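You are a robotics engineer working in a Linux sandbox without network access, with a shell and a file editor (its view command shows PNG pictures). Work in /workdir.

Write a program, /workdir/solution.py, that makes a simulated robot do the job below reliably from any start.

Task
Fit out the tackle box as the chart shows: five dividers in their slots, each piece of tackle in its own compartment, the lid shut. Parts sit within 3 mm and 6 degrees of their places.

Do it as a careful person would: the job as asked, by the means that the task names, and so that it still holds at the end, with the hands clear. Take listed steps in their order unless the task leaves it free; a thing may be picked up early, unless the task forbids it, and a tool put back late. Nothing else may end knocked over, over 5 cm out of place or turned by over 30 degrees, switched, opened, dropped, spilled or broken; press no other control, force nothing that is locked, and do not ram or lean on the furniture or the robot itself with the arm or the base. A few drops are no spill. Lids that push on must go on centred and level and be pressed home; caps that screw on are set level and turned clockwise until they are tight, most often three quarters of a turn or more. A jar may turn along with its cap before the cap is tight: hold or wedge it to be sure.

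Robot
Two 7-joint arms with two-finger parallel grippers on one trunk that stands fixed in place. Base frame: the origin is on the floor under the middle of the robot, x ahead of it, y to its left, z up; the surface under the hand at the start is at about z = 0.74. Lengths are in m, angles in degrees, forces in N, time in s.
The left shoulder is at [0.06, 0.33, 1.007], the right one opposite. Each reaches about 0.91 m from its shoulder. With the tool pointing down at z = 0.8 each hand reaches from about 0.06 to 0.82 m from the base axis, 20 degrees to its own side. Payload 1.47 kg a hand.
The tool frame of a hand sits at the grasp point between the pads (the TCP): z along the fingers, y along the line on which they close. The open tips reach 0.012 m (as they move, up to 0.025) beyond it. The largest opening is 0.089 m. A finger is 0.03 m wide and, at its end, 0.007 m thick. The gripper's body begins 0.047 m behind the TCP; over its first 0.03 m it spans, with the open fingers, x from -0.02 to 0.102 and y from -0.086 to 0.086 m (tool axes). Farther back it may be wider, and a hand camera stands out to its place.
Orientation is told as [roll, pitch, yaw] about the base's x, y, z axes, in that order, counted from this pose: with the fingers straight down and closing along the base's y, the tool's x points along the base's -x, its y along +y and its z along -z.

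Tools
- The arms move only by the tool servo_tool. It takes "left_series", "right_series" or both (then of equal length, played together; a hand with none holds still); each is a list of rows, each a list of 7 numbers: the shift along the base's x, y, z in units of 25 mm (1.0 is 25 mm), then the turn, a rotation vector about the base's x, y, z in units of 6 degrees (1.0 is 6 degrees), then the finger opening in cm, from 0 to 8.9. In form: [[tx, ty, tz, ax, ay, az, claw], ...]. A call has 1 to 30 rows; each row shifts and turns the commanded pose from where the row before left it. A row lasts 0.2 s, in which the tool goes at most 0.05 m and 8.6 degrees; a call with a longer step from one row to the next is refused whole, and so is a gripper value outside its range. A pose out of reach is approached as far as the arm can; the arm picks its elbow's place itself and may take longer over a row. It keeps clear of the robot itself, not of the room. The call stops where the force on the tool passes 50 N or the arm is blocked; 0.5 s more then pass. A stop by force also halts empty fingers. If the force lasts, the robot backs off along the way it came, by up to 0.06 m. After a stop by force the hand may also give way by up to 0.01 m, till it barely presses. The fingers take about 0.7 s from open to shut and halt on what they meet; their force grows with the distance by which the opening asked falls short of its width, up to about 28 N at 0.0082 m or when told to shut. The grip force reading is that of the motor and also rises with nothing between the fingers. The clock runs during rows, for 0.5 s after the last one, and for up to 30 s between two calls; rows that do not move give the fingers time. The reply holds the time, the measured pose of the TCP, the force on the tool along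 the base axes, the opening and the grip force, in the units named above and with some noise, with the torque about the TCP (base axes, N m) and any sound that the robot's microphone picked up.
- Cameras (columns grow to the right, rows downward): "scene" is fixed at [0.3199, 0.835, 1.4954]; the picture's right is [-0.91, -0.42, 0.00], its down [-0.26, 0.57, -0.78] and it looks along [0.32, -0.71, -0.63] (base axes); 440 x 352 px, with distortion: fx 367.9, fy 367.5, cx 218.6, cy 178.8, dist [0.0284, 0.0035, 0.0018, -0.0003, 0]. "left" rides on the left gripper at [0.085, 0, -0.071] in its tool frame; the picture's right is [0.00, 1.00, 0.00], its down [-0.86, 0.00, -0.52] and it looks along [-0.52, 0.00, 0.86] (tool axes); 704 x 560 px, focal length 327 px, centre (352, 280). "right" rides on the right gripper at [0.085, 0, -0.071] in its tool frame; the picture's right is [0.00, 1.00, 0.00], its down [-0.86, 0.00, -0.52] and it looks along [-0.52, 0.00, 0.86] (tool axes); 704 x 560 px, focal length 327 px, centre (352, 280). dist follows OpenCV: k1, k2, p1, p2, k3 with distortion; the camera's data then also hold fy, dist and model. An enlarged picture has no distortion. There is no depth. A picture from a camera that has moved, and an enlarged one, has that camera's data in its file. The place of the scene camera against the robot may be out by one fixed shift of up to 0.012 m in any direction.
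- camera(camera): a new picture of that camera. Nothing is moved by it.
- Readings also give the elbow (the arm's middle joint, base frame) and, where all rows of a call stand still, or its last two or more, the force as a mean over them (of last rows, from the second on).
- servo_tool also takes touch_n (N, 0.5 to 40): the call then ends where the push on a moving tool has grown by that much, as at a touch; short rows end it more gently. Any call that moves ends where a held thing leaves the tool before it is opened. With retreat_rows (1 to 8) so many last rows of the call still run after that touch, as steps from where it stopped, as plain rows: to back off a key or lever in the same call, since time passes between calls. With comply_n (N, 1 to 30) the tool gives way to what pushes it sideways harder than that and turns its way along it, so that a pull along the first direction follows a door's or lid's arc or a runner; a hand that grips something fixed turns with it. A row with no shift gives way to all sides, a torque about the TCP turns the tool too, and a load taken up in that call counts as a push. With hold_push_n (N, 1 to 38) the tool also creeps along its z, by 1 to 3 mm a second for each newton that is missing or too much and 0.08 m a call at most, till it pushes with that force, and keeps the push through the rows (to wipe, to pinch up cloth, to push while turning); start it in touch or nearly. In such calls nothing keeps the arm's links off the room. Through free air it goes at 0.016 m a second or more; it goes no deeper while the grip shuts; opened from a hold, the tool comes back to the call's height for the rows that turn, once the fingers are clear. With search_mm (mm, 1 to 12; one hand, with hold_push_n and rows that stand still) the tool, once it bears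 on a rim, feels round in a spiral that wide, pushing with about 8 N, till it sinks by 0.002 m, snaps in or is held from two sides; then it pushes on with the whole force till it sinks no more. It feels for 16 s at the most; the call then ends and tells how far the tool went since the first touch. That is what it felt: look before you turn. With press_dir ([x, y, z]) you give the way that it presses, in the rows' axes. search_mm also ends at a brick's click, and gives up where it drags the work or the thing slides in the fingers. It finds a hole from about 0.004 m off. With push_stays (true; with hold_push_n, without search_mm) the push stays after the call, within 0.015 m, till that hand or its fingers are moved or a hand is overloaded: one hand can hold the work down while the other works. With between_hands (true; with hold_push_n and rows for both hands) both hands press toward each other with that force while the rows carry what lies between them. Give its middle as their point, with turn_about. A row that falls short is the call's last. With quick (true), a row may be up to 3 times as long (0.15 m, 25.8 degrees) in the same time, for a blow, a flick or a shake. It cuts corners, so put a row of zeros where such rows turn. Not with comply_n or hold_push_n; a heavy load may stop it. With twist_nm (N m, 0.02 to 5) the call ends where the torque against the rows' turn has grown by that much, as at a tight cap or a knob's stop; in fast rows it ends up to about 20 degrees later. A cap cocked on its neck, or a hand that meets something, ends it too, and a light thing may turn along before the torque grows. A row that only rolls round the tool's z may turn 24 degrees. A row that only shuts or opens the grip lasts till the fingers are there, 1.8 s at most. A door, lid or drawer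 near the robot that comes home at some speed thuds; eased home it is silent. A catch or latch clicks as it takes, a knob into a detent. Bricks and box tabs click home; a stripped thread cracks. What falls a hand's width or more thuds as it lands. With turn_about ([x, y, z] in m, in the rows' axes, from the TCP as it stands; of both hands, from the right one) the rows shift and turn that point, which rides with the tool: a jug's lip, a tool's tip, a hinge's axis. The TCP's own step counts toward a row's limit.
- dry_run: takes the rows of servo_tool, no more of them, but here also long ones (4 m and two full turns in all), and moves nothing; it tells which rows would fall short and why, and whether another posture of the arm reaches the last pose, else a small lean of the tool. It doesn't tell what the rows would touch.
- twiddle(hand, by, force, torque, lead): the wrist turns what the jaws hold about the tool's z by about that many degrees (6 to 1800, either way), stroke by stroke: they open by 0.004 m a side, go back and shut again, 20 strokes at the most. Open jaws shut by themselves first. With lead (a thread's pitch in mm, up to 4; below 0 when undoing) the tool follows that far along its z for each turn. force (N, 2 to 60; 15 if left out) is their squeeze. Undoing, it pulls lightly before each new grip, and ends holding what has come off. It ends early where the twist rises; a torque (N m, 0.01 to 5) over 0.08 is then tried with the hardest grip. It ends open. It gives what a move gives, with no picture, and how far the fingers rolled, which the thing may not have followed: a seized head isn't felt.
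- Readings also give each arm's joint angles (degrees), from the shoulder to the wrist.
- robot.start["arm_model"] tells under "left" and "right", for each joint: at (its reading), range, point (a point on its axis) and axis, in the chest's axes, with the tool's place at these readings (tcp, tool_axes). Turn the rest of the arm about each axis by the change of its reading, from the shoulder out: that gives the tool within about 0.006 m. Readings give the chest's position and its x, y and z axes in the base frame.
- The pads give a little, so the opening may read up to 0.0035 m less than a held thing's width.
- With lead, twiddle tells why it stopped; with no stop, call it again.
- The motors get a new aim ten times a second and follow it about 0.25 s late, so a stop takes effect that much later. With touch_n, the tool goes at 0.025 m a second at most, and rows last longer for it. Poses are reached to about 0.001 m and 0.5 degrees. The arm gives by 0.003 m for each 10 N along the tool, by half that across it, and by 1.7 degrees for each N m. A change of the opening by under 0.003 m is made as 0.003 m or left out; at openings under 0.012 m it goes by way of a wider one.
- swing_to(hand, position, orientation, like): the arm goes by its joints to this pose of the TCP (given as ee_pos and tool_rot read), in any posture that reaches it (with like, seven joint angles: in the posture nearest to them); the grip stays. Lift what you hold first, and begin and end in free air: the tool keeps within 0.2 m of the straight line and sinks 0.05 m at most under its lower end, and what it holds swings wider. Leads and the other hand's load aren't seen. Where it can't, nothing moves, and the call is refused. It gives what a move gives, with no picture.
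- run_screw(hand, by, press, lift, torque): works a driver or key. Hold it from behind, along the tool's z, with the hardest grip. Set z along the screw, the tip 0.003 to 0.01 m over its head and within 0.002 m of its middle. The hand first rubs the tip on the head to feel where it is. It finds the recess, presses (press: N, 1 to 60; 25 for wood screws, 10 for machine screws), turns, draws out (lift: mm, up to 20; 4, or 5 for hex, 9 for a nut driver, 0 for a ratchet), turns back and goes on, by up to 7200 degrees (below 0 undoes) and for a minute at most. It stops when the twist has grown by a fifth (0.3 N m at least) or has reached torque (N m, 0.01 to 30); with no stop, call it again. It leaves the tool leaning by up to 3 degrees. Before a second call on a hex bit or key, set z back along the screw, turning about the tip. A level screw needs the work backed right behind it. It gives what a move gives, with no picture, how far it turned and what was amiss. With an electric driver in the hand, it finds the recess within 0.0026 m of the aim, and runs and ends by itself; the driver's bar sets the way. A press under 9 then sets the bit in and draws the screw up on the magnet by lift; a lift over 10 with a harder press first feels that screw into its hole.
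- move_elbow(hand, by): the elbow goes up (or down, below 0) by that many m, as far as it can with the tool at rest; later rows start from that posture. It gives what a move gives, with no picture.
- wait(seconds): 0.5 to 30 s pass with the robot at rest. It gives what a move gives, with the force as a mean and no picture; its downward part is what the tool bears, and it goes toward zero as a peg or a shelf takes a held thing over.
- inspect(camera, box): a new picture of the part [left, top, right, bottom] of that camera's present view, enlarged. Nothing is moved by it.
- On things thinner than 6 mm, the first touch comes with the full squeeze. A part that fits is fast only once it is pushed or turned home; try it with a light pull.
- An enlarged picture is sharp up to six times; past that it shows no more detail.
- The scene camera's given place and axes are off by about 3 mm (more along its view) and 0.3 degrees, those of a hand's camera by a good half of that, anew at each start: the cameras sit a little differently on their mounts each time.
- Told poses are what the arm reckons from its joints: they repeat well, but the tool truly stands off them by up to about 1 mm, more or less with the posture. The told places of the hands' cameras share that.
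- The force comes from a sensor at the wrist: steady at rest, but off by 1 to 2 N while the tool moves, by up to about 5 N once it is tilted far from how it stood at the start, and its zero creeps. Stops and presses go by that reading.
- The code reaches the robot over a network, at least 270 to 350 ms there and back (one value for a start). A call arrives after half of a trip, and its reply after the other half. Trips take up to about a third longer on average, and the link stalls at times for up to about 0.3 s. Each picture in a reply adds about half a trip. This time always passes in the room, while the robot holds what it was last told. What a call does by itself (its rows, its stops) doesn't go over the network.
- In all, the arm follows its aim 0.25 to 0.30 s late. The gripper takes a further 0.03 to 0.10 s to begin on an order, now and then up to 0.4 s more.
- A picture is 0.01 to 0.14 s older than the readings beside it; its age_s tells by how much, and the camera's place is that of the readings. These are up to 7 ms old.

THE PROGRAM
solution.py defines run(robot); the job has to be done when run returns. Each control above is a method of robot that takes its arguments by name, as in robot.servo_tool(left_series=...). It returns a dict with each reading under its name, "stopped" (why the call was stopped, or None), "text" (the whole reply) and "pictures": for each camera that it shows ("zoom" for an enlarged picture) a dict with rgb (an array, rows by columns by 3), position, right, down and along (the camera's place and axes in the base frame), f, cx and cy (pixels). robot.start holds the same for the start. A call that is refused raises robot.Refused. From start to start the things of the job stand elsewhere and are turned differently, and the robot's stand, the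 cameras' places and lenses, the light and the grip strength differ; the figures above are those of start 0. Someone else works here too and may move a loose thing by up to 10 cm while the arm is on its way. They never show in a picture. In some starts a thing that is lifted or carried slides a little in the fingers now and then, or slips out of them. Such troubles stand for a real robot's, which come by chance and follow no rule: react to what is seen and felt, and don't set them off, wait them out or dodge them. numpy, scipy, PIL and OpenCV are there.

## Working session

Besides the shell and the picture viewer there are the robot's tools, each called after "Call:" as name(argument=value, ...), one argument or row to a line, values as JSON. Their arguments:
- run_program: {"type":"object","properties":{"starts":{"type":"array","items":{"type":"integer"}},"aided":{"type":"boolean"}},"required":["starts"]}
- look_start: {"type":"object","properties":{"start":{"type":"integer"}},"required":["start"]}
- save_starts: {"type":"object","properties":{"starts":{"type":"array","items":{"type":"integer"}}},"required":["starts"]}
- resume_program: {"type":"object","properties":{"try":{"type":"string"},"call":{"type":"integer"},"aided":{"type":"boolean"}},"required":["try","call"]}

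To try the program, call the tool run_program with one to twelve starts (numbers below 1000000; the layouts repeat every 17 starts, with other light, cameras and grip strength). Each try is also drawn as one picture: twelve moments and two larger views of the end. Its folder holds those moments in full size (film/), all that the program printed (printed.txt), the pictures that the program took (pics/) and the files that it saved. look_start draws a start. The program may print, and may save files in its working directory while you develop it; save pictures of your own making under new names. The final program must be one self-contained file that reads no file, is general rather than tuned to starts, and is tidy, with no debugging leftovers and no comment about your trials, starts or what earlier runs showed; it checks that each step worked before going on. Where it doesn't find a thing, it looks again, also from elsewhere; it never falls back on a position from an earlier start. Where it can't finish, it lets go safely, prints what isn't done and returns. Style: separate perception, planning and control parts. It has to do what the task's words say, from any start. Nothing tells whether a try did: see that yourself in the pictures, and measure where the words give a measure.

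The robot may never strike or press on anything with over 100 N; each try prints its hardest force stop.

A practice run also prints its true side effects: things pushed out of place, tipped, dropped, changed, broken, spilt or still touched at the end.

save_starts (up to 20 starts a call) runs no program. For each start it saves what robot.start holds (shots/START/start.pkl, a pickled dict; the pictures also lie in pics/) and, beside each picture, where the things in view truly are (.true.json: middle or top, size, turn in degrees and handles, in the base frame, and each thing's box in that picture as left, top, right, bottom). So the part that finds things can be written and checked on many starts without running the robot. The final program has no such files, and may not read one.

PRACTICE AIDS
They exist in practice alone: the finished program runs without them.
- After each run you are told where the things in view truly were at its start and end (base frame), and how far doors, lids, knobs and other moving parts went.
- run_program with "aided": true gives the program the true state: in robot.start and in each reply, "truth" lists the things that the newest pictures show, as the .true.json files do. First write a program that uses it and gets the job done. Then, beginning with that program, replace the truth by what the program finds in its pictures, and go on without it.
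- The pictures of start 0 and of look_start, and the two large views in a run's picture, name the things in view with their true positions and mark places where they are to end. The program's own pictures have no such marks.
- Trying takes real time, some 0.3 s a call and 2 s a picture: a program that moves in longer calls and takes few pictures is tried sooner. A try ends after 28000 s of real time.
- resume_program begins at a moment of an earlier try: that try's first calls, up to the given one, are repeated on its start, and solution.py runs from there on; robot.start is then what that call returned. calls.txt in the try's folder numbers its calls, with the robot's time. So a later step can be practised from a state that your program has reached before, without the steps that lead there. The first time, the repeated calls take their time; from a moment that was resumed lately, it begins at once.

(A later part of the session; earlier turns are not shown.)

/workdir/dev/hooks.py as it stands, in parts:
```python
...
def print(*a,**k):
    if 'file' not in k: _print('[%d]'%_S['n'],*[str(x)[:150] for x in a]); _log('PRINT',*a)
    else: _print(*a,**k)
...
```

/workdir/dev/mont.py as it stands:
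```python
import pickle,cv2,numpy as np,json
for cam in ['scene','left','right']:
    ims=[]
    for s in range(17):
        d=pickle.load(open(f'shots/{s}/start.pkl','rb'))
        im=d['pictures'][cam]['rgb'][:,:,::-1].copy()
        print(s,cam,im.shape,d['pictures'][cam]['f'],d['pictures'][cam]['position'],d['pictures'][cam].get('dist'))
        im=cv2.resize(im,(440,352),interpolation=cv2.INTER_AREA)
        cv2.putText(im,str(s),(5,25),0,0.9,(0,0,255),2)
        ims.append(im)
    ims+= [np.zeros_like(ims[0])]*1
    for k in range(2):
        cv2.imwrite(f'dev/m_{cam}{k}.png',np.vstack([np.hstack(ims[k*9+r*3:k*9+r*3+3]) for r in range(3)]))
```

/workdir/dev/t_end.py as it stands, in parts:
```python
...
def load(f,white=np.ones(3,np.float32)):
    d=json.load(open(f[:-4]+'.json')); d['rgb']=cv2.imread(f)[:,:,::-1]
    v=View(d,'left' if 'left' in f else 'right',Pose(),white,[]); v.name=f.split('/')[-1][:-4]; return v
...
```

```bash
cd /workdir; cat src/k_scene.py
```

```text
@dataclass
class Scene:
    """What is known of the table at present. It is stale once something is found to have been moved."""
    box: Pose = None
    lid: float = LID_OPEN
    chart: Chart = None
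    board: Pose = None
    rack: Pose = None
    things: list = field(default_factory=list)
    seated: set = field(default_factory=set)
    bare: dict = field(default_factory=dict)
    stale: bool = False

    def move_box(self, box):
        """Takes a new pose of the box; what lies in it goes along."""
        box = box.at_height(RIM_Z)
        for thing in self.things:
            if self.is_over_box(thing.pose.p):
                thing.pose = box @ self.box.inverse() @ thing.pose
        self.box = box

    def move_rack(self, rack):
        """Takes a new pose of the rack; what stands in it goes along."""
        for thing in filter(self.is_racked, self.things):
            thing.pose = rack @ self.rack.inverse() @ thing.pose
        self.rack = rack

    def things_of(self, kind):
        return [thing for thing in self.things if thing.kind is kind]

    def is_over_box(self, point, margin=0.0):
        return (np.abs(self.box.local(point)[:2]) < BOX_HALF + margin).all()

    def is_on_box_floor(self, thing):
        return (self.is_over_box(thing.pose.p) and thing.pose.apply(thing.kind.points)[:, 2].min() < FLOOR_Z + 0.002
                and flattened(thing.kind, thing.pose).apart(thing.pose)[1] < 5)

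    def is_racked(self, thing):
        return thing.kind is DIVIDER and self.rack is not None and any(
            thing.pose.apart(place)[0] < 0.008 and thing.pose.apart(place)[1] < 1 for place in rack_places(self.rack))

    def is_seated(self, thing):
        return thing.kind is DIVIDER and any(thing.pose.apart(divider_seat(self.box, *slot))[0] < 0.012
                                             for slot in self.seated)

    def is_packed(self, kind):
        return any(thing.match > 0 and lies_in(thing, self.box, self.chart.compartments[kind])
                   for thing in self.things_of(kind))

    def levels(self, thing):
        """The heights on which a thing may lie where it is."""
        def over(board, kind, margin):
            points = board.local(thing.pose.apply(thing.kind.rough_skin))
            return (np.abs(points[:, :2]) < kind.half[:2] + margin).all(1)

        if self.is_over_box(thing.pose.p):
            return (FLOOR_Z,) if thing.pose.p[2] < RIM_Z - 0.008 else (FLOOR_Z, RIM_Z)
        edge = -0.008 if thing.kind is DIVIDER else 0.005
        if self.rack is None or over(self.rack, RACK, edge).any():
            return TABLE_Z, BOARD_Z, BOARD_Z + RAIL_HEIGHT
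        if self.board and over(self.board, BOARD, 0.0).all():
            return (BOARD_Z,)
        return (TABLE_Z, BOARD_Z) if self.board is None or over(self.board, BOARD, edge).any() else (TABLE_Z,)

    def spool_rests(self, point):
        """The poses in which the spool can lie with its middle over a point: flat, or leaning on the board's edge."""
        if self.is_over_box(point):
            return [SPOOL.resting(Pose(point), FLOOR_Z)]
        outward = np.ones(3)
        if self.board:
            local = self.board.local(point) * [1, 1, 0]
            outward = self.board.R @ (local - np.clip(local, -BOARD.half, BOARD.half))
        gap = np.linalg.norm(outward)
        leaning = spin(heading(outward)) @ turn([0, np.interp(gap, (0, 0.005, 0.018, 0.022), (38, 33, 19, 17)), 0])
        return [SPOOL.resting(Pose(point, axes), level) for axes, level, can_be in (
            (np.eye(3), BOARD_Z, gap < 0.003), (leaning, TABLE_Z, 0 < gap < 0.025), (np.eye(3), TABLE_Z, gap > 0.019))
            if can_be]

    def room(self, points):
        """How far round each of the points the table is bare."""
        cells = ((points[:, :2] - WORK_AREA[0]) / PLAN_CELL).T
        return np.max([np.zeros(len(points))]
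                      + [ndimage.map_coordinates(plan, cells, order=0) for plan in self.bare.values()], 0)

    def boards(self):
        return (board_blocks(self.board) if self.board else []) + (rack_blocks(self.rack) if self.rack else [])

    def screens(self, thing=None):
        """What may hide a thing from a camera."""
        if self.box is None:
            return []
        blocks = wall_blocks(self.box) + lid_blocks(self.box, self.lid) + ([self.chart.block] if self.chart else [])
        blocks += [Block(divider_seat(self.box, *slot), DIVIDER.half) for slot in self.seated]
        if thing is not None:
            blocks += [Block(other.pose, DIVIDER.half) for other in self.things_of(DIVIDER) if other is not thing]
            points = thing.pose.apply(thing.kind.rough_skin)
            blocks += [block for block in nearby(self.boards(), thing.pose.p, 0.04)
                       if block.corners()[:, 2].max() > min(points[:, 2].max(), BOARD_Z + RAIL_HEIGHT - 0.0005)
                       and is_clear(points, [block], -0.002)]
        return blocks

    def obstacles(self, apart_from=None):
        return ([TABLE] + self.screens() + ([floor_block(self.box), *rib_blocks(self.box)] if self.box else [])
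                + self.boards() + [thing for thing in self.things if thing is not apart_from])


def lies_in(thing, box, cell):
    """Whether a thing lies down in a compartment."""
    points = box.local(thing.pose.apply(thing.kind.points)) - cell.middle
    return (np.abs(points[:, :2]) < cell.half + 0.005).all() and points[:, 2].max() < -0.001


def faces_right(thing, box, cell):
    """Whether a thing is turned roughly as the chart shows it."""
    if thing.kind.form == "long":
        return abs(wrap(thing.pose.yaw - box.yaw - 90 * cell.head)) < 45
    return thing.kind is SPOOL or thing.pose.R[2, 2] > 0.7


def neat_pose(thing, box, cell):
    """The thing's pose, slid to the middle of a compartment and turned along its lane."""
    pose = thing.pose.shifted((box.apply(cell.middle) - thing.pose.apply([*thing.kind.centre, 0])) * [1, 1, 0])
    return pose.turned(UP * wrap(box.yaw + 90 - pose.yaw, 180)) if thing.kind.form == "long" else pose


def sits_right(thing, box, cell):
    """Whether a thing lies within the task's tolerance of its place."""
    shift, angle = neat_pose(thing, box, cell).apart(thing.pose)
    return faces_right(thing, box, cell) and shift < PLACE_SHIFT and angle < PLACE_ANGLE


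# ---- Ways and viewpoints ---------------------------------------------------------------------------------------------

def plan_route(reach, start, yaw, goal, gap, obstacles, load):
    """Poses to pass through to a goal, with the hand and its load clear of the obstacles; None if there are none."""
    def room(pose):
        free = hand_clearance(pose, gap, obstacles, 0.02)
        return free if load is None else clearance(load.points(pose), obstacles, free)

    def routes():
        yield [goal]
        for height, drawn_in in product((0.8, 0.85, 0.9, 0.98), (0.02, 0.1, 0.2)):
            height = max(height, min(start.p[2], goal.p[2]))
            yield [*(reach.within(pose.at_height(max(pose.p[2], height)), drawn_in) for pose in (start, goal)), goal]

    if room(goal) < 0:
        return None
    wanted, best = min(room(start), room(goal)) - 0.003, (0.0, None)
    for route in routes():
        least = np.inf
        for pose in reach.sweep(start, yaw, route, 0.02, 12.0):
            least = min(least, room(pose), 0.02 + reach.spare(pose))
            if least < min(best[0], wanted):
                break
        if least >= wanted:
            return route
        if least > best[0]:
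            best = (least, route)
    return best[1]


def camera_pose(position, target, above=8.0):
    """The tool pose that has its camera at a position, looking over a target so that the fingers don't hide it."""
    sight = np.asarray(target) - position
    pitch = angle_between(CAMERA.R[:, 2], UP) - angle_between(sight, -UP) - above
    return Pose(np.array(position, float), tool_pose(position, heading(sight), pitch).R) @ Pose(-CAMERA.p)


def close_view(reach, point, yaw, obstacles):
    """The cost and the tool pose of the best view of a point from near by, with a yaw near the given one; or None."""
    options = []
    for offset, pitch, roll in product((-15, 0, 15), (0, -15, 15, -30), (0, -15, 15)):
        tool = tool_pose(point, yaw + offset, pitch, roll) @ Pose(np.array([0, 0, -0.1]))
        options.append((reach.strain(tool) + lean_cost(tool.R[2, 2]) + abs(offset) / 10, tool))
    for cost, tool in sorted(options, key=lambda option: option[0]):
        camera = (tool @ CAMERA).p
        if (cost < np.inf and hand_clearance(tool, WIDE_OPEN, obstacles) > 0.02
                and all(block.entry(camera, point - camera) > 0.8 for block in obstacles if isinstance(block, Block))):
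            return cost, tool
    return None


def watch_posts(box, sign, bearings):
    """Tool poses at one side of the box, from which the camera sees what is held over it."""
    return [camera_pose(box.apply(spin(-sign * bearing) @ [-0.35, 0, 0.15]), box.p) for bearing in bearings]


# ---- Taking hold and letting go --------------------------------------------------------------------------------------

@dataclass(frozen=True, eq=False)
class Load:
    """A thing between the fingers: its pose in the tool frame and the opening that it leaves them."""
    kind: Kind
    pose: Pose
    width: float

    @property
    def opening(self):
        """An opening that just frees it."""
        return self.width + (0.008 if self.kind is DIVIDER else 0.0022)

    def slid(self, pose, width):
        """The load at another pose between the fingers, which keep it in their middle."""
        return Load(self.kind, pose.shifted([0, self.pose.p[1] - pose.p[1], 0]), width)

    def points(self, tool):
        return (tool @ self.pose).apply(self.kind.rough_skin)


@dataclass(frozen=True, eq=False)
class Grasp:
    """A tool pose round a thing, the load that it makes, and the opening to come with."""
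    tool: Pose
    load: Load
    opening: float

    @property
    def way_in(self):
        return most_downward(self.tool.R[:, 1])


@dataclass(frozen=True, eq=False)
class Rest:
    """A pose in which a thing may be left, from which heights it may be let go, and how far along x it may be off."""
    pose: Pose
    cost: float
    drops: tuple
    leeway: float = 0.0


@dataclass(frozen=True, eq=False)
class Release:
    """Where to let go of a thing for a rest; it is then above that rest by the drop and beside it by the shift."""
    rest: Rest
    tool: Pose
    drop: float
    shift: np.ndarray


COST_LIMIT = 52.0
BOX_REACH = 0.672  # From a shoulder to the middle of a box whose back lane and lid the hand can still get at.
GENTLE_DROP, SNUG_DROP = 0.012, 0.0095
TURNING_HOLDS = (Hold(0.0055), Hold(0.0055, 0.009, 0, 1), Hold(0.0055, -0.009, 0, 1))
PLAYS = ((0.0045, 9), (0.007, 5), (0.012, 2), (0.018, 0))  # By how much open fingers clear a thing, and its cost.
PAD = grid(np.linspace(-PAD_HALF, PAD_HALF, 61), [0.0], np.linspace(-0.012, 0, 13))


def most_downward(closing):
    return unit(closing * closing[2] - UP)


def closing_lines(thing):
    """The directions along which the fingers may close on a thing, each with the pose to go by and the holds."""
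    kind, pose = thing.kind, thing.pose
    if kind.form == "plate":
        by_edges = tuple(Hold(0.0013, place, 0, 2) for place in (-0.01, 0.01, 0.0))
        lines = [(pose.R[:, 1], kind.holds)] if abs(pose.R[2, 1]) < 0.8 else []
        lines += [(line, by_edges) for line in pose.R.T[::2] if abs(line[2]) < 0.55 and abs(pose.R[2, 1]) > 0.3]
        return [(sign * line, pose, holds) for line, holds in lines for sign in (-1, 1)]
    axis = pose.R[:, 0 if kind.form == "long" else 2]
    upright = abs(axis[2]) > 0.7
    level = unit(cross(axis, [0, 1, 0] if upright else UP))
    lines = [turn(axis * angle) @ level for angle in range(0, 360, 15 if upright else 10)]
    if kind.form == "long":
        return [(line, pose, kind.holds) for line in lines if abs(line[2]) < 0.55]
    stands = axis[2] > 0.7 or (upright and kind is SPOOL)

    def rolled(line):
        return Pose(pose.p, np.column_stack([cross(line, axis), line, axis]))

    by_ends = [(sign * axis, rolled(level), (Hold(0.004, 0, 0, 3),)) for sign in (-1, 1) if abs(axis[2]) < 0.4]
    return by_ends + [(line, rolled(line), kind.holds if stands else TURNING_HOLDS)
                      for line in lines if abs(line[2]) < 0.55]


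def tips_at(pose, axes, hold):
    """The tool's axes at the middle between the finger tips, placed for a hold on a thing."""
    line, pad = axes[:, 1], PAD @ axes.T
    along, down = min(pose.R.T, key=lambda axis: abs(axis[2]) + 5 * abs(axis @ line)), most_downward(line)
    if hold.side:
        corner = PAD_HALF * axes[:, 0] * -np.sign(hold.side * along @ axes[:, 0])
        return Pose(pose.p + hold.place * along - corner + hold.bite / (axes[:, 2] @ down) * axes[:, 2], axes)
    depth = pad @ down
    chord = (pad @ along)[depth > depth.max() - 0.003]
    middle = (chord.max() + chord.min()) / 2
    return Pose(pose.p + (hold.place - middle) * along + (hold.bite - depth.max()) * down, axes)


def grasp_at(kind, pose, tips, hold, obstacles):
    """The cost of the best grasp with the finger tips about as given, and that grasp; None where there's no room."""
    skin, down = tips.local(pose.apply(kind.skin)), most_downward(tips.R[:, 1])
    between = skin[(np.abs(skin[:, 0]) <= PAD_HALF) & (skin[:, 2] <= 0), 1]
    if len(between) < 4:
        return None
    width, thin = np.ptp(between), kind is DIVIDER and hold not in kind.holds
    asides = (0,) if hold.side or thin else (0, -0.004, 0.004, -0.008, 0.008)
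    shorts = (0, 0.0015, 0.003)[:2 if hold.side else 3] if hold.bite > 0.005 and kind is not SINKER else (0,)
    near, margin = nearby(obstacles, tips.p, 0.07), 0.0001 if thin else 0.0012

    def has_room(tool, play):
        return all(is_clear(finger_points(tool.shifted(-back * down), width + 1.15 * play), near,
                            margin / 2 if 0 < play < 0.005 else margin) for back in (0, 0.015))

    options = []
    for aside, short in product(asides, shorts):
        cost = abs(aside) * 300 + short * 1500
        tool = tips.shifted(tips.R @ [aside, 0, -tip_reach(width)] - short * down)
        if all(cost < option[0] for option in options) and has_room(tool, 0.0):
            plays = takewhile(lambda way: has_room(tool, way[0]), PLAYS)
            options += [(cost + extra, play, tool) for play, extra in plays]
    if not options:
        return None
    cost, play, tool = min(options, key=lambda option: option[0])
    room = min(clearance(body_points(tool.shifted(-back * down), gap), obstacles, 0.015)
               for back, gap in ((0, width + play), (0.065, max(width + play, 0.05))))
    grasp = Grasp(tool, Load(kind, tool.inverse() @ pose, width), width + play)
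    return (cost + 300 * (0.015 - room), grasp) if room > 0.005 else None


def release_at(reach, load, rest, obstacles, give=0.0):
    """The cost of letting go as near to a rest as the hand has room for, and that release; None where it has none.

    The fingers' margin is less by the give.
    """
    lowest = rest.pose @ load.pose.inverse()
    if reach.strain(lowest.raised(0.04)) == np.inf:
        return None
    near, options = nearby(obstacles, lowest.p, 0.06), []
    margins = ((load.width, 0.0004),) if load.kind in SNUG else ((load.width, 0.001), (load.opening, 0.0005))

    def fits(tool):
        return (all(is_clear(finger_points(tool.raised(up), gap), near, margin - give)
                    for up, (gap, margin) in product((0, 0.008, 0.016), margins))
                and is_clear(body_points(tool, load.opening), obstacles, 0.004))

    for slide in (0, 0.0015, -0.0015, 0.003, -0.003, 0.0038, 0.005, -0.005, 0.007):
        shift, cost = slide * unit(rest.pose.R[:, 0] * [1, 1, 0] + 1e-9), (slide / 0.002) ** 2
        if abs(slide) > rest.leeway or any(cost >= option[0] for option in options):
            continue
        if fits(lowest.shifted(shift).raised(rest.drops[1])):
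            drop = next(drop for drop in (*np.arange(*rest.drops, 0.0015), rest.drops[1])
                        if fits(lowest.shifted(shift).raised(drop)))
            options.append((cost + (drop / 0.004) ** 2, Release(rest, lowest.shifted(shift).raised(drop), drop, shift)))
    if not options:
        return None
    cost, release = min(options, key=lambda option: option[0])
    room = clearance(body_points(release.tool, load.opening), obstacles, 0.01)
    cost += reach.strain(release.tool.raised(0.03)) + 300 * (0.01 - room)
    return (cost, release) if cost < np.inf else None


def in_order(options, work_out, patience=25):
    """Yields (cost, result), cheap ones first; work_out gives an option's further cost and its result, or None."""
    ready = []
    for number, (cost, *option) in enumerate(sorted(options, key=lambda option: option[0])):
        while ready and (ready[0][0] <= cost or len(ready) >= patience):
            yield heapq.heappop(ready)[::2]
        worked = work_out(*option) if cost < COST_LIMIT else None
        if worked:
            heapq.heappush(ready, (cost + worked[0], number, worked[1]))
    yield from (entry[::2] for entry in sorted(ready))


def plan_releases(reach, load, rests, obstacles):
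    """The ways, best first, to leave a load in one of the rests; those that are a tight fit come last."""
    options = [(rest.cost + lean_cost(rest.pose.R[2] @ load.pose.R[2]), rest) for rest in rests]
    for give in (0.0, 0.0005):
        yield from in_order(options, partial(release_at, reach, load, obstacles=obstacles, give=give))


def approaches(reach, thing):
    """The ways to come at a thing: each one's cost, the thing's pose to go by, the finger tips' pose and the hold."""
    pitches = (0, -8, 8, -16, 16, -24, 24, -34, 34, -45, 45, -52, 52)
    for (line, pose, holds), pitch in product(closing_lines(thing), pitches):
        along = turn(line * pitch) @ most_downward(line)
        for hold in holds:
            tips = tips_at(pose, np.column_stack([cross(line, along), line, along]), hold)
            cost = reach.strain(tips.shifted(0.03 * UP - 0.025 * along)) + lean_cost(along[2]) + 18 * line[2] ** 2
            if cost < COST_LIMIT:
                yield cost + hold.cost, pose, tips, hold


def plan_grasps(reach, thing, obstacles):
    """The easy grasps of a thing by each of its holds, best first, wherever it is to go."""
    ways = sorted(approaches(reach, thing), key=lambda way: way[0])
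    options = [way for hold in {way[3] for way in ways} for way in islice((one for one in ways if one[3] == hold), 8)]
    return in_order(options, lambda *approach: grasp_at(thing.kind, *approach, obstacles))


def plan_transfers(reach, thing, rests, obstacles):
    """The pairs of a grasp and a release, best first, that bring a thing to one of the rests."""
    near, options = nearby(obstacles, thing.pose.p, 0.3), []
    ups, rest_costs = np.reshape([rest.pose.R[2] for rest in rests], (-1, 3)), [rest.cost for rest in rests]
    for cost, pose, tips, hold in approaches(reach, thing):
        costs = cost + lean_cost(ups @ pose.R.T @ tips.R[:, 2]) + rest_costs
        options += [(costs[index], (pose, tips, hold), rests[index]) for index in np.flatnonzero(costs < COST_LIMIT)]

    @lru_cache(maxsize=None)
    def grasp_for(approach):
        return grasp_at(thing.kind, *approach, near)

    def work_out(approach, rest):
        grasp = grasp_for(approach)
        release = grasp and release_at(reach, grasp[1].load, rest, obstacles)
        return release and (grasp[0] + release[0], (grasp[1], release[1]))

    return in_order(options, work_out)


def compartment_rests(box, cell, kind, rough=False):
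    """The ways to lie in a compartment as the chart shows it; if rough, any way up and let go from the rim's height."""
    if kind.form == "long":
        turns = [(0.15 * abs(roll) + (pitch / 4) ** 2,
                  spin(90 * cell.head) @ turn([0, kind.pitch + pitch, 0]) @ turn([roll, 0, 0]))
                 for roll, pitch in product((0, -7, 7, -18, 18) if rough else (0, -7, 7), (0, -7, 7))]
    else:
        sides = (0, 180) if kind is SPOOL else range(0, 360, 90) if rough else (0,)
        turns = [(3 * (roll != pitch), spin(yaw) @ turn([roll, pitch, 0]) @ turn([0, side, 0]))
                 for yaw, side in product(range(0, 360, 90), sides)
                 for roll, pitch in ((0, 0), (7, 0), (-7, 0), (0, 7), (0, -7))]
    leeway = cell.half[1] - kind.half[0] - 0.0015 if kind.form == "long" else 0.0
    drops = (SNUG_DROP if kind in SNUG else 0.0, 0.034 if rough else GENTLE_DROP)
    return [Rest(kind.resting(box @ Pose(cell.middle, axes), FLOOR_Z + 0.0005), cost, drops, leeway)
            for cost, axes in turns]


def slot_rests(box, lane, slot):
    return [Rest(divider_seat(box, lane, slot) @ Pose(R=turn([over, 0, 0]) @ spin(yaw)), 0.0, (0.0, GENTLE_DROP))
            for over, yaw in product((0, 180), (0, 180))]


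def table_turns(scene, kind, start, righting):
    """The costs and the orientations, in the box's axes, of the ways in which a thing may be set on the table.

    One move turns a thing over by a quarter at most. When righting, it has to end upright or more so than it starts;
    a squat thing that is left on the edge of its base drops onto that base.
    """
    if kind.form == "long":
        head = 90 * scene.chart.compartments[kind].head
        return [(abs(yaw) / 20 + (pitch / 6) ** 2 + abs(roll) / 6,
                 spin(head + yaw) @ turn([0, kind.pitch + pitch, 0]) @ turn([roll, 0, 0]))
                for yaw, pitch, roll in product((0, -45, 45, -90, 90, 180), (0, -12, 12), (0, -12, 12))]
    sides = [*range(0, 360, 90), *((-28, -14, 14, 28) if righting and kind in (TUB, SINKER) else ())]
    tilts = [turn([0, side, 0]) @ spin(90 * (kind is DIVIDER)) for side in sides]
    upright = abs if kind in (SPOOL, DIVIDER) else float
    return [(abs(wrap(yaw, 180)) / (45 if abs(tilt[2, 2]) < 0.5 else 180)
             + min(2, 4 * np.sqrt(1 - upright(tilt[2, 2]))) * (1 if abs(tilt[2, 2]) < 0.5 else 3), spin(yaw) @ tilt)
            for tilt, yaw in product(tilts, range(0, 360, 30))
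            if not righting or upright(tilt[2, 2]) > min(upright(start.R[2, 2]) + 0.5, 0.85)]


def table_rests(scene, kind, start, apart_from=None, righting=False):
    """Rests on bare parts of the table, preferably in front of the box, where both hands can get at a thing."""
    obstacles, ideal = scene.obstacles(apart_from)[1:], scene.box.apply([-BOX_HALF[0] - 0.045, 0, -BOX_HEIGHT])
    spots = np.pad(grid(*(np.arange(low, high, 0.01) for low, high in WORK_AREA.T)), ((0, 0), (0, 1)))
    spots = spots[scene.room(spots) > 0.03] + TABLE_Z * UP
    costs = (np.linalg.norm(spots - ideal, axis=1) + 0.4 * np.linalg.norm(spots - start.p, axis=1)
             - 2 * np.minimum(scene.room(spots), 0.055))
    chosen = []
    for spot in spots[np.argsort(costs)]:
        if (len(chosen) < 4 and all(np.linalg.norm(spot - other) > 0.07 for other in chosen)
                and is_clear(spot + UP * np.array([[0.005], [0.06], [0.12]]), obstacles, 0.04)):
            chosen.append(spot)
    rests = [Rest(kind.resting(Pose(spot, scene.box.R @ axes), TABLE_Z), cost + 1.5 * number,
                  (0.0, 0.0 if kind is DIVIDER and abs(axes[2, 1]) < 0.5 else 0.006))
             for (number, spot), (cost, axes) in product(enumerate(chosen), table_turns(scene, kind, start, righting))]
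    return [rest for rest in rests for points in [rest.pose.apply(kind.rough_skin)]
            if scene.room(points).min() > 0.015 and is_clear(points, obstacles, 0.02)]
```

```bash
cd /workdir; d=runs/064_start475; ls $d | head; sed -n '300,420p' $d/calls.txt | awk '{printf "%s %s %s | ", $1,$2,$4} END{print ""}'; ls $d/pics | awk -F_ '{print $1}' | uniq | tr '\n' ' ' | cut -c1-1500
```

```text
calls.txt
film
film.png
pics
printed.txt
solution.py
300 553.7 servo_tool | 301 554.0 camera | 302 555.0 inspect | 303 555.7 dry_run | 304 558.9 servo_tool | 305 559.2 camera | 306 560.9 servo_tool | 307 563.0 servo_tool | 308 565.5 servo_tool | 309 567.9 servo_tool | 310 569.8 servo_tool | 311 570.1 dry_run | 312 571.8 servo_tool | 313 572.1 camera | 314 572.8 inspect | 315 573.3 dry_run | 316 576.8 servo_tool | 317 577.1 camera | 318 578.0 inspect | 319 579.0 dry_run | 320 586.0 servo_tool | 321 588.2 servo_tool | 322 588.5 camera | 323 590.2 servo_tool | 324 592.3 servo_tool | 325 594.9 servo_tool | 326 596.5 servo_tool | 327 598.4 servo_tool | 328 598.7 dry_run | 329 600.3 servo_tool | 330 600.6 camera | 331 601.4 inspect | 332 601.9 dry_run | 333 605.4 servo_tool | 334 605.7 camera | 335 606.6 inspect | 336 607.7 dry_run | 337 610.2 servo_tool | 338 610.5 camera | 339 612.9 dry_run | 340 619.8 servo_tool | 341 622.3 servo_tool | 342 622.5 camera | 343 624.5 dry_run | 344 630.1 servo_tool | 345 630.4 dry_run | 346 637.1 servo_tool | 347 637.4 camera | 348 639.0 servo_tool | 349 641.3 servo_tool | 350 643.3 servo_tool | 351 644.8 servo_tool | 352 646.8 servo_tool | 353 648.9 servo_tool | 354 649.2 camera | 355 650.7 servo_tool | 356 651.0 camera | 357 651.5 camera | 358 652.0 inspect | 359 655.4 servo_tool | 360 657.0 servo_tool | 361 658.9 servo_tool | 362 659.2 dry_run |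 363 660.9 servo_tool | 364 661.2 camera | 365 662.0 inspect | 366 662.5 dry_run | 367 666.0 servo_tool | 368 666.2 camera | 369 667.1 inspect | 370 668.2 dry_run | 371 675.1 servo_tool | 372 678.8 servo_tool | 373 679.1 camera | 374 680.0 dry_run | 375 686.9 servo_tool | 376 689.4 servo_tool | 377 689.7 camera | 378 691.3 dry_run | 379 696.2 servo_tool | 380 696.5 camera | 381 698.1 servo_tool | 382 700.4 servo_tool | 383 702.6 servo_tool | 384 704.1 servo_tool | 385 706.1 servo_tool | 386 709.0 servo_tool | 387 709.3 camera | 388 710.8 servo_tool | 389 711.1 camera | 390 711.6 camera | 391 712.2 inspect | 392 715.1 servo_tool | 393 716.5 servo_tool | 394 717.6 servo_tool | 395 717.9 camera | 396 718.5 camera | 397 719.0 inspect | 398 721.7 servo_tool | 399 723.4 servo_tool | 400 725.2 servo_tool | 401 727.0 servo_tool | 402 727.4 dry_run | 403 728.5 servo_tool | 404 728.8 camera | 405 729.8 dry_run | 406 733.3 servo_tool | 407 733.6 camera | 408 736.0 dry_run | 409 737.6 servo_tool | 410 737.9 camera | 411 740.3 dry_run | 412 743.8 servo_tool | 413 744.1 camera | 414 746.9 dry_run | 415 749.1 servo_tool | 416 749.4 camera | 417 751.0 servo_tool | 418 753.2 servo_tool | 419 755.5 servo_tool | 420 756.8 servo_tool | 
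000 002 005 007 010 012 015 018 020 023 025 028 030 034 037 039 042 044 047 049 052 061 070 072 073 074 080 081 082 086 094 095 096 102 103 104 108 116 118 119 120 126 127 128 132 140 142 143 144 150 151 152 155 163 164 165 171 172 173 176 179 187 195 197 198 199 206 207 210 211 214 218 221 229 231 232 233 239 240 244 245 248 256 257 261 262 265 274 275 278 279 282 286 291 300 304 307 314 316 317 318 325 327 329 331 333 337 338 341 342 345 353 354 358 359 363 371 372 375 376 380 384 389 397 399 400 401 407 408 411 412 417 421 424 431 434 435 436 440 441 442 449 452 455 458 462 471 472 473 479 480 483 485 488 491 497 506 510 513 517 519 521 523 525 527 530 535 538 540 542 544 546 548 550 552 555 557 559 561 563 565 567 569 571 573 575 579 582 588 595 596 597 603 604 608 609 611 613 615 617 619 622 626 629 631 633 636 638 640 642 644 646 648 650 652 654 656 659 661 663 665 667 670 673 675 677 679 681 683 686 690 692 694 696 698 700 702 704 706 708 710 712 714 716 719 721 723 725 727 729 731 733 735 737 739 742 746 749 751 753 755 757 759 761 763 765 767 769 771 773 775 778 780 782 784 786 789 792 
```

```bash
cd /workdir; cat /tmp/mont.py; grep -n "^TACKLE\|^FLOAT\|^SNUG" -A3 src/b_models.py; ls runs/064_start475/pics | sed -n '1,12p'; ls runs/064_start475/pics | grep -E "^(4[5-9]|5[01])" | grep png | tr '\n' ' '
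```

```text
import sys,glob,cv2,numpy as np
run,lo,hi=sys.argv[1],int(sys.argv[2]),int(sys.argv[3]); cols=int(sys.argv[4]) if len(sys.argv)>4 else 4
fs=sorted(glob.glob(f'/workdir/runs/{run}/pics/*.png'),key=lambda f:int(f.split('/')[-1].split('_')[0]))
tiles=[]
for f in fs:
    if lo<=int(f.split('/')[-1].split('_')[0])<=hi:
        im=cv2.resize(cv2.imread(f),(440,350),interpolation=cv2.INTER_AREA); cv2.putText(im,f.split('/')[-1],(3,15),0,0.5,(0,255,255),1); tiles.append(im)
tiles=tiles[:16]
while len(tiles)%cols: tiles.append(tiles[0]*0)
cv2.imwrite('/tmp/v2.png',np.vstack([np.hstack(tiles[i:i+cols]) for i in range(0,len(tiles),cols)]))
248:FLOAT = Kind("float", "long", (spindle({27: 1.3, 10: 4.8, -2: 7.5, -10: 8.8, -15: 8.8, -22: 6, -26: 2}),
249-                               spindle({50: 1.3, 20: 1.3}), spindle({-20: 2, -50: 2})),
250-             ((6, 20), (0.58, 1), (0.2, 1)),
251-             (Hold(0.0055, -0.002), Hold(0.0055, -0.009, 0, 0.5), Hold(0.0055, 0.004, 1, 4), Hold(0.0035, 0.013, 1, 8),
--
261:SNUG = (SINKER, CRANK)  # The fingers that hold these fill a lane from wall to wall.
262-LURES = (MINNOW, PENCIL, CRANK, POPPER)
263:TACKLE = (*LURES, SINKER, TUB, FLOAT, SPOOL)
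264-
265-DIVIDER = Kind("divider", "plate", (slab(50, 3, 31),), ((30, 50), (0.54, 1), (0.18, 1)), (Hold(0.001),), mottled=False,
266-               shades=(((35, 55), (0.425, 1), (0.66, 1)), ((30, 50), (0.7, 1), (0.08, 1)),
000_left.json
000_left.png
000_right.json
000_right.png
000_scene.json
000_scene.png
002_left.json
002_left.png
005_right.json
005_right.png
007_left.json
007_left.png
452_right.png 455_right.png 458_right.png 462_right.png 471_left.png 472_right.png 473_zoom.png 479_right.png 480_zoom.png 483_right.png 485_zoom.png 488_right.png 491_right.png 497_right.png 506_right.png 510_right.png 513_right.png 517_right.png 519_right.png 
```

```bash
cd /workdir; cat src/n_scout.py
```

```text
class Scout:
    """Moves the cameras about and keeps the scene up to date with what they show."""

    def __init__(self, mover):
        self.mover, self.rig, self.scene = mover, mover.rig, mover.scene
        self.offset = Pose()

    def views_from(self, hand, poses):
        """A view from each of the poses that the hand gets to."""
        for pose in poses:
            try:
                self.mover.travel(hand, hand.reach.within(pose), WIDE_OPEN)
            except Setback:
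                continue
            yield hand.look()

    def close_views(self, hand, where, apart_from=None):
        """Views from near by of the point that where() gives, each from another side than the one before."""
        scene, taken = self.scene, []
        while True:
            point, obstacles = where(), scene.obstacles(apart_from)
            options = [(view[0] + abs(wrap(yaw - hand.wound_yaw)) / 60 + 3 * (yaw in taken), yaw, view[1])
                       for yaw in range(0, 360, 45) if not taken or abs(wrap(yaw - taken[-1])) > 80
                       for view in [close_view(hand.reach, point, yaw, obstacles)] if view]
            options.sort(key=lambda option: option[0])
            taken.append(options[self.mover.travel_to_any(hand, [option[2] for option in options], WIDE_OPEN)][1])
            yield self.check_box(hand)[0] if scene.is_over_box(point, 0.06) else hand.look()

    def hands_for(self, point):
        """The hands, the one that is better placed for a point first."""
        return sorted(self.rig.hands, key=lambda hand: np.linalg.norm(point - hand.reach.shoulder)
                      + 0.4 * min(np.linalg.norm(point - hand.pose.p), 0.4))

    # ---- Box and chart

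    def balance_colours(self):
        for hand in self.rig.hands:
            self.mover.park(hand)
            hand.white = white_point(hand.picture())

    def find_box(self):
        for hand in self.rig.hands:
            self.mover.park(hand.other)
            places = ((0.45, 0.06), (0.35, 0.0), (0.55, 0.1), (0.45, 0.3))
            for view in self.views_from(hand, (tool_pose([x, y * hand.sign, 1.05]) for x, y in places)):
                box = find_box(view)
                if box is not None:
                    self.scene.move_box(box)
                    return
        raise Setback("the box wasn't found")

    def calibrate(self, hand):
        """Learns how the hand's camera sits on its mount, from views of the box at several turns of the wrist."""
        self.mover.park(hand.other)
        for height in (0.17, 0.2, 0.15):
            over = self.scene.box.apply([-0.04, 0.04 * hand.sign, height])
            poses = [tool_pose(over, yaw * hand.sign, pitch) for yaw, pitch in ((0, 0), (60, 10), (130, 0))]
            views = list(self.views_from(hand, poses))
            boxes = [follow_box(view, self.scene.box) for view in views]
            if len(views) == len(poses) and all(box is not None and box.apart(boxes[0])[0] < 0.015 for box in boxes):
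                error, box = calibrate_mount(views, boxes)
                if rims_agree(views, box):
                    hand.mount_error = error
                    self.scene.move_box(box)
                    return
            self.scene.move_box(next((box for box in boxes[::-1] if box is not None), self.scene.box))
        raise Setback(f"the {hand.side} camera couldn't be set against the box")

    def chart_views(self, hand, side):
        """Views toward the back of the table on one side; where a drawing shows, one aimed right at it follows."""
        self.mover.park(hand.other)
        x, y = self.scene.box.p[:2]
        poses = (tool_pose([max(x - back, 0.38), y + aside * side, 1.02], yaw * side, pitch)
                 for back, aside, yaw, pitch in ((0.1, 0.29, 5, -49), (0.15, 0.36, -8, -42), (0.05, 0.24, 18, -54),
                                                 (0.1, 0.29, 40, -45), (0.15, 0.1, -10, -45)))
        for view in self.views_from(hand, poses):
            yield view
            aims = [view.camera.p + view.rays(corners.mean(0)) for corners in drawing_corners(view)]
            yield from self.views_from(hand, (camera_pose(view.camera.p, aim, 16.0) for aim in aims[:1]))

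    def read_chart(self):
        charts = (read_chart(view) for across, hand in product((1, -1), self.rig.hands)
                  for view in self.chart_views(hand, across * hand.sign))
        self.scene.chart = next(filter(None, charts), None)
        if self.scene.chart is None:
            raise Setback("the chart couldn't be read")

    def check_box(self, hand):
        """Takes the box's pose from a view of this hand, as it stands; gives the view and that pose, if it shows."""
        view = hand.look()
        box = follow_box(view, self.scene.box)
        if box is not None:
            self.scene.move_box(box)
        return view, box

    def watch(self, hand, point=None, zoom=1.0):
        """Views of the box, or of a point over it, from a hand and from its partner, in terms of the first one's arm.

        The arms reckon their places slightly differently; the box, which both cameras see, ties them together.
        """
        far_view, far_box = self.check_box(hand.other)
        view, box = self.check_box(hand)
        if box is None and far_box is None:
            raise Setback("the box is out of sight")
        if box is not None and far_box is not None and box.apart(far_box)[0] < 0.008:
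            offset = box @ far_box.inverse()
            self.offset = offset if hand is self.rig.left else offset.inverse()
        offset = self.offset if hand is self.rig.left else self.offset.inverse()
        if box is None:
            self.scene.move_box(offset @ far_box)
        if point is not None:
            far_view = hand.other.look(point, zoom)
        far_view.camera = offset @ far_view.camera
        return [far_view, view]

    def views_of_box(self, place):
        """Two close views of a place, given in the box's frame, taken while the box stood still."""
        scene = self.scene
        for hand in self.hands_for(scene.box.apply(place)):
            views, box = [], scene.box
            try:
                for view in islice(self.close_views(hand, lambda: scene.box.apply(place)), 4):
                    views, box = [*(views if scene.box.apart(box)[0] < 0.005 else []), view], scene.box
                    if len(views) == 2:
                        return views
            except Setback:
                continue
        raise Setback("the box couldn't be looked into")

    def check_slot(self, slot, views=None):
        """Notes whether a divider sits in a slot, from the views if they show it, else from close ones."""
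        scene = self.scene
        scene.seated.discard(slot)
        if (views and is_seated(views, divider_seat(scene.box, *slot), scene.screens())
                or is_seated(self.views_of_box([lane_x(slot[0]), slot_y(slot[1]), 0.0]),
                             divider_seat(scene.box, *slot), scene.screens())):
            scene.seated.add(slot)
            scene.things = [thing for thing in scene.things if not scene.is_seated(thing)]

    def review_box(self):
        """Goes over all that should be in the box, and looks closer at whatever isn't plainly there."""
        scene = self.scene
        views, box = self.views_of_box([0, 0, 0.02]), scene.box
        doubted = [thing for thing in scene.things if scene.is_over_box(thing.pose.p)
                   and not sight_in_place(views, thing, scene.screens(thing))]
        for slot in scene.chart.slots:
            self.check_slot(slot, views if scene.box.apart(box)[0] < 0.004 else None)
        for thing in doubted:
            if thing in scene.things:
                self.inspect(thing)

    def look_at_lid(self):
        for hand in self.rig.hands:
            self.mover.post(hand, (60, 72, 50, 85, 90, 75))
        views = [self.check_box(hand)[0] for hand in self.rig.hands]
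        angle = lid_angle(views, self.scene.box)
        if angle is None:
            raise Setback("the lid's tab isn't in sight")
        self.scene.lid = angle

    # ---- Loose things

    def survey(self, hand, kinds, wide=False):
        """Looks over the hand's side of the table for things of these kinds, and for the boards."""
        scene, turn_out = self.scene, 25 * hand.sign
        places = [(0.36, 0.14, 0), (0.36, 0.40, 0), (0.6, 0.40, 0), (0.58, 0.2, 0), (0.62, 0.28, -15)]
        if wide:
            places = [(0.3, 0.02, 0), (0.5, 0.0, 0), (0.6, 0.12, -20), (0.45, 0.28, 0), (0.66, 0.42, -15),
                      (0.45, 0.55, 0), (0.28, 0.3, 10)]
            turn_out = 60 * hand.sign
        views = list(self.views_from(hand, (tool_pose([x, y * hand.sign, 1.0], turn_out * (1 - abs(pitch) / 20), pitch)
                                            for x, y, pitch in places)))
        if not views:
            raise Setback(f"the {hand.side} hand couldn't look over the table")
        scene.board = find_board(views, BOARD, scene.board, scene.screens())
        scene.move_rack(find_board(views, RACK, scene.rack, scene.screens()))
        scene.bare[hand.side] = bare_table(views)
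        for kind in kinds:
            self.note_things(views, kind)

    def note_things(self, views, kind):
        """Brings the loose things of a kind up to date with the views."""
        scene = self.scene
        found = [replace(thing, views=()) for thing in search_thing(views, kind, scene.screens())]
        if kind is DIVIDER and scene.rack:
            racked = [sight_racked(views, scene.rack, place, scene.screens()) for place in rack_places(scene.rack)]
            found = [replace(thing, views=thing.views[-1:]) for thing in racked] + found
        found = [thing for thing in found if thing.match > 0.55 and not scene.is_seated(thing)
                 and not any(is_part_of(thing, other) for other in scene.things)]
        known = [thing for thing in scene.things_of(kind) if not is_gone(views, thing, scene.screens())]
        count = DIVIDER_COUNT - len(scene.seated) if kind is DIVIDER else 1
        scene.things = [thing for thing in scene.things if thing.kind is not kind] + distinct(found + known)[:count]

    def find(self, kind):
        """A close sighting of the next thing of a kind, looked for over ever more of the table and in the box."""
        scene = self.scene
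        hands = self.rig.hands if kind is DIVIDER else self.rig.hands[::-1]
        if scene.stale:
            self.survey(hands[0], [kind] if kind is DIVIDER else [one for one in TACKLE if not scene.is_packed(one)])
            scene.stale = False
        searches = [partial(self.survey, hand, [kind], wide) for wide in (False, True) for hand in hands]
        searches.insert(1, lambda: self.note_things(self.views_of_box([0, 0, 0.02]), kind))
        while searches or scene.things_of(kind):
            thing = min(scene.things_of(kind), key=lambda one: (one.match > 0, one.pose.apart(scene.box)[0]),
                        default=None)
            if thing is None:
                searches.pop(0)()
            elif thing.views or self.inspect(thing):
                return thing
        raise Lost(f"the {kind.name} wasn't found")

    def inspect(self, thing):
        """Sights a thing closely from two sides, and tells whether it did; else forgets the thing."""
        for hand in self.hands_for(thing.pose.p):
            try:
                if self.sight_closely(hand, thing):
                    return True
                break
            except Setback:
                continue
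        self.scene.things.remove(thing)
        return False

    def sight_closely(self, hand, thing):
        scene, views, box = self.scene, [], self.scene.box
        for view in islice(self.close_views(hand, lambda: thing.pose.p, thing), 4):
            views, box = [*(views[-1:] if scene.box.apart(box)[0] < 0.005 else []), view], scene.box
            seen = sight_again(views, thing, scene.things, scene.screens(thing))
            if seen is None and len(views) > 1:
                views = views[-1:]
                seen = sight_again(views, thing, scene.things, scene.screens(thing))
            if seen is None:
                continue
            if scene.is_over_box(seen.pose.p) and seen.kind not in (DIVIDER, SINKER):
                view.enlarged = hand.look(seen.pose.p, min(0.135 / (seen.kind.half.max() + 0.015), 4.0))
            shift = seen.pose.apart(thing.pose)[0]
            scene.stale |= thing.match > 0 and shift > 0.025
            if len(views) > 1 and shift < 0.04:
                thing.adopt(self.come_to_rest(views, seen, scene.screens(thing)))
                return True
            thing.pose = seen.pose
        return False

    def follow_boards(self, views):
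        scene = self.scene
        scene.board = follow_board(views, BOARD, scene.board, scene.screens())
        scene.move_rack(follow_board(views, RACK, scene.rack, scene.screens()))

    def come_to_rest(self, views, seen, screens):
        """A sighting, refined by what the thing stands in or lies on."""
        scene = self.scene
        self.follow_boards(views)
        for place in rack_places(scene.rack) if seen.kind is DIVIDER and scene.rack else ():
            if place.apart(seen.pose)[0] < 0.018:
                racked = sight_racked(views, scene.rack, place, scene.screens())
                if racked.match > seen.match - 0.12:
                    return racked
        standing = scene.is_over_box(seen.pose.p) and (stand_tub(views, seen, screens) if seen.kind is TUB
                                                       else stand_sinker(views, seen))
        if standing:
            return standing
        lying = (seen.kind is SPOOL and settle_spool(views, seen, scene.spool_rests(seen.pose.p), screens)
                 or settle(views, seen, scene.levels(seen), screens))
        return sharpened(views, lying, screens) if scene.is_on_box_floor(lying) else lying

    def confirm(self, hand, thing):
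        """Refines a sighting by a view from where the hand stands; tells whether the thing is still just there."""
        scene, expected = self.scene, thing.pose
        view = self.check_box(hand)[0] if scene.is_over_box(expected.p) else hand.look()
        if scene.is_racked(thing):
            self.follow_boards([view])
            shows = sight_racked([view], scene.rack, thing.pose, scene.screens()).match > 0.45
        else:
            shows = sight_in_place([view], thing, scene.screens(thing))
            if shows:
                boxed, screens = scene.is_on_box_floor(thing), scene.screens(thing)
                unmoved = shows.pose.apart(expected)[0] < (0.005 if boxed else 0.0035)
                views = [*(earlier for earlier in thing.views[-2:] if unmoved and earlier.side == hand.side), view]
                lying = fit_lying(views, thing.kind, thing.pose, screens)
                thing.adopt(sharpened(views, lying, screens) if boxed else lying)
        if not shows:
            thing.views = ()
        return bool(shows) and thing.pose.apart(expected)[0] < 0.012

    def in_hand(self, hand):
        """Measures the box, and how the load sits between the fingers; tells whether the load showed clearly."""
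        load, tool = hand.load, hand.pose
        views = self.watch(hand, (tool @ load.pose).p, 3.0 if load.kind is DIVIDER else 2.0)
        seen = sight_held(views, load.kind, tool @ load.pose, tool.R, self.scene.screens())
        held = tool.inverse() @ seen.pose
        hand.load = Load(load.kind, held, hand.gap) if load.kind is DIVIDER else load.slid(held, hand.gap)
        return seen.match > 0.5
```

```bash
cd /workdir; python3 /tmp/mont.py 064_start475 483 540; python3 - <<'E'
import json,glob
for f in sorted(glob.glob('/workdir/runs/064_start475/pics/*.json'),key=lambda f:int(f.split('/')[-1].split('_')[0])):
    n=int(f.split('/')[-1].split('_')[0])
    if 483<=n<=530:
        j=json.load(open(f)); print(f.split('/')[-1], [round(x,3) for x in j.get('position',[])], {k:j[k] for k in j if k in('t','age_s')})
E
sed -n '440,480p' runs/064_start475/calls.txt | tr '\n' '|'
```

```text
483_right.json [0.621, 0.059, 0.926] {'age_s': 0.045}
485_zoom.json [0.621, 0.059, 0.926] {'age_s': 0.019}
488_right.json [0.832, -0.36, 0.923] {'age_s': 0.049}
491_right.json [0.749, -0.445, 0.921] {'age_s': 0.02}
497_right.json [0.808, -0.418, 0.903] {'age_s': 0.023}
506_right.json [0.66, -0.104, 0.923] {'age_s': 0.03}
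510_right.json [0.662, -0.225, 0.923] {'age_s': 0.017}
513_right.json [0.541, -0.225, 0.923] {'age_s': 0.024}
517_right.json [0.54, -0.104, 0.922] {'age_s': 0.04}
519_right.json [0.283, -0.103, 1.071] {'age_s': 0.028}
521_right.json [0.283, -0.364, 1.071] {'age_s': 0.038}
523_right.json [0.524, -0.363, 1.071] {'age_s': 0.019}
525_right.json [0.502, -0.163, 1.07] {'age_s': 0.034}
527_right.json [0.52, -0.27, 1.046] {'age_s': 0.038}
530_right.json [0.508, -0.035, 0.967] {'age_s': 0.047}
440 794.0 s servo_tool|441 794.2 s camera|442 795.0 s dry_run|443 798.5 s servo_tool|444 798.7 s camera|445 800.1 s dry_run|446 807.1 s servo_tool|447 810.4 s servo_tool|448 810.7 s dry_run|449 812.9 s servo_tool|450 813.2 s camera|451 814.8 s servo_tool|452 817.0 s servo_tool|453 819.3 s servo_tool|454 820.6 s servo_tool|455 822.6 s servo_tool|456 826.1 s servo_tool|457 826.4 s dry_run|458 827.7 s servo_tool|459 828.0 s camera|460 828.6 s dry_run|461 832.0 s servo_tool|462 832.3 s camera|463 832.9 s dry_run|464 836.4 s servo_tool|465 836.7 s camera|466 837.3 s dry_run|467 844.2 s servo_tool|468 846.6 s servo_tool|469 846.9 s camera|470 850.5 s servo_tool|471 850.8 s camera|472 853.4 s servo_tool|473 853.6 s camera|474 855.9 s servo_tool|475 856.2 s camera|476 858.4 s servo_tool|477 858.7 s camera|478 860.8 s servo_tool|479 861.1 s camera|480 869.9 s dry_run|
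```

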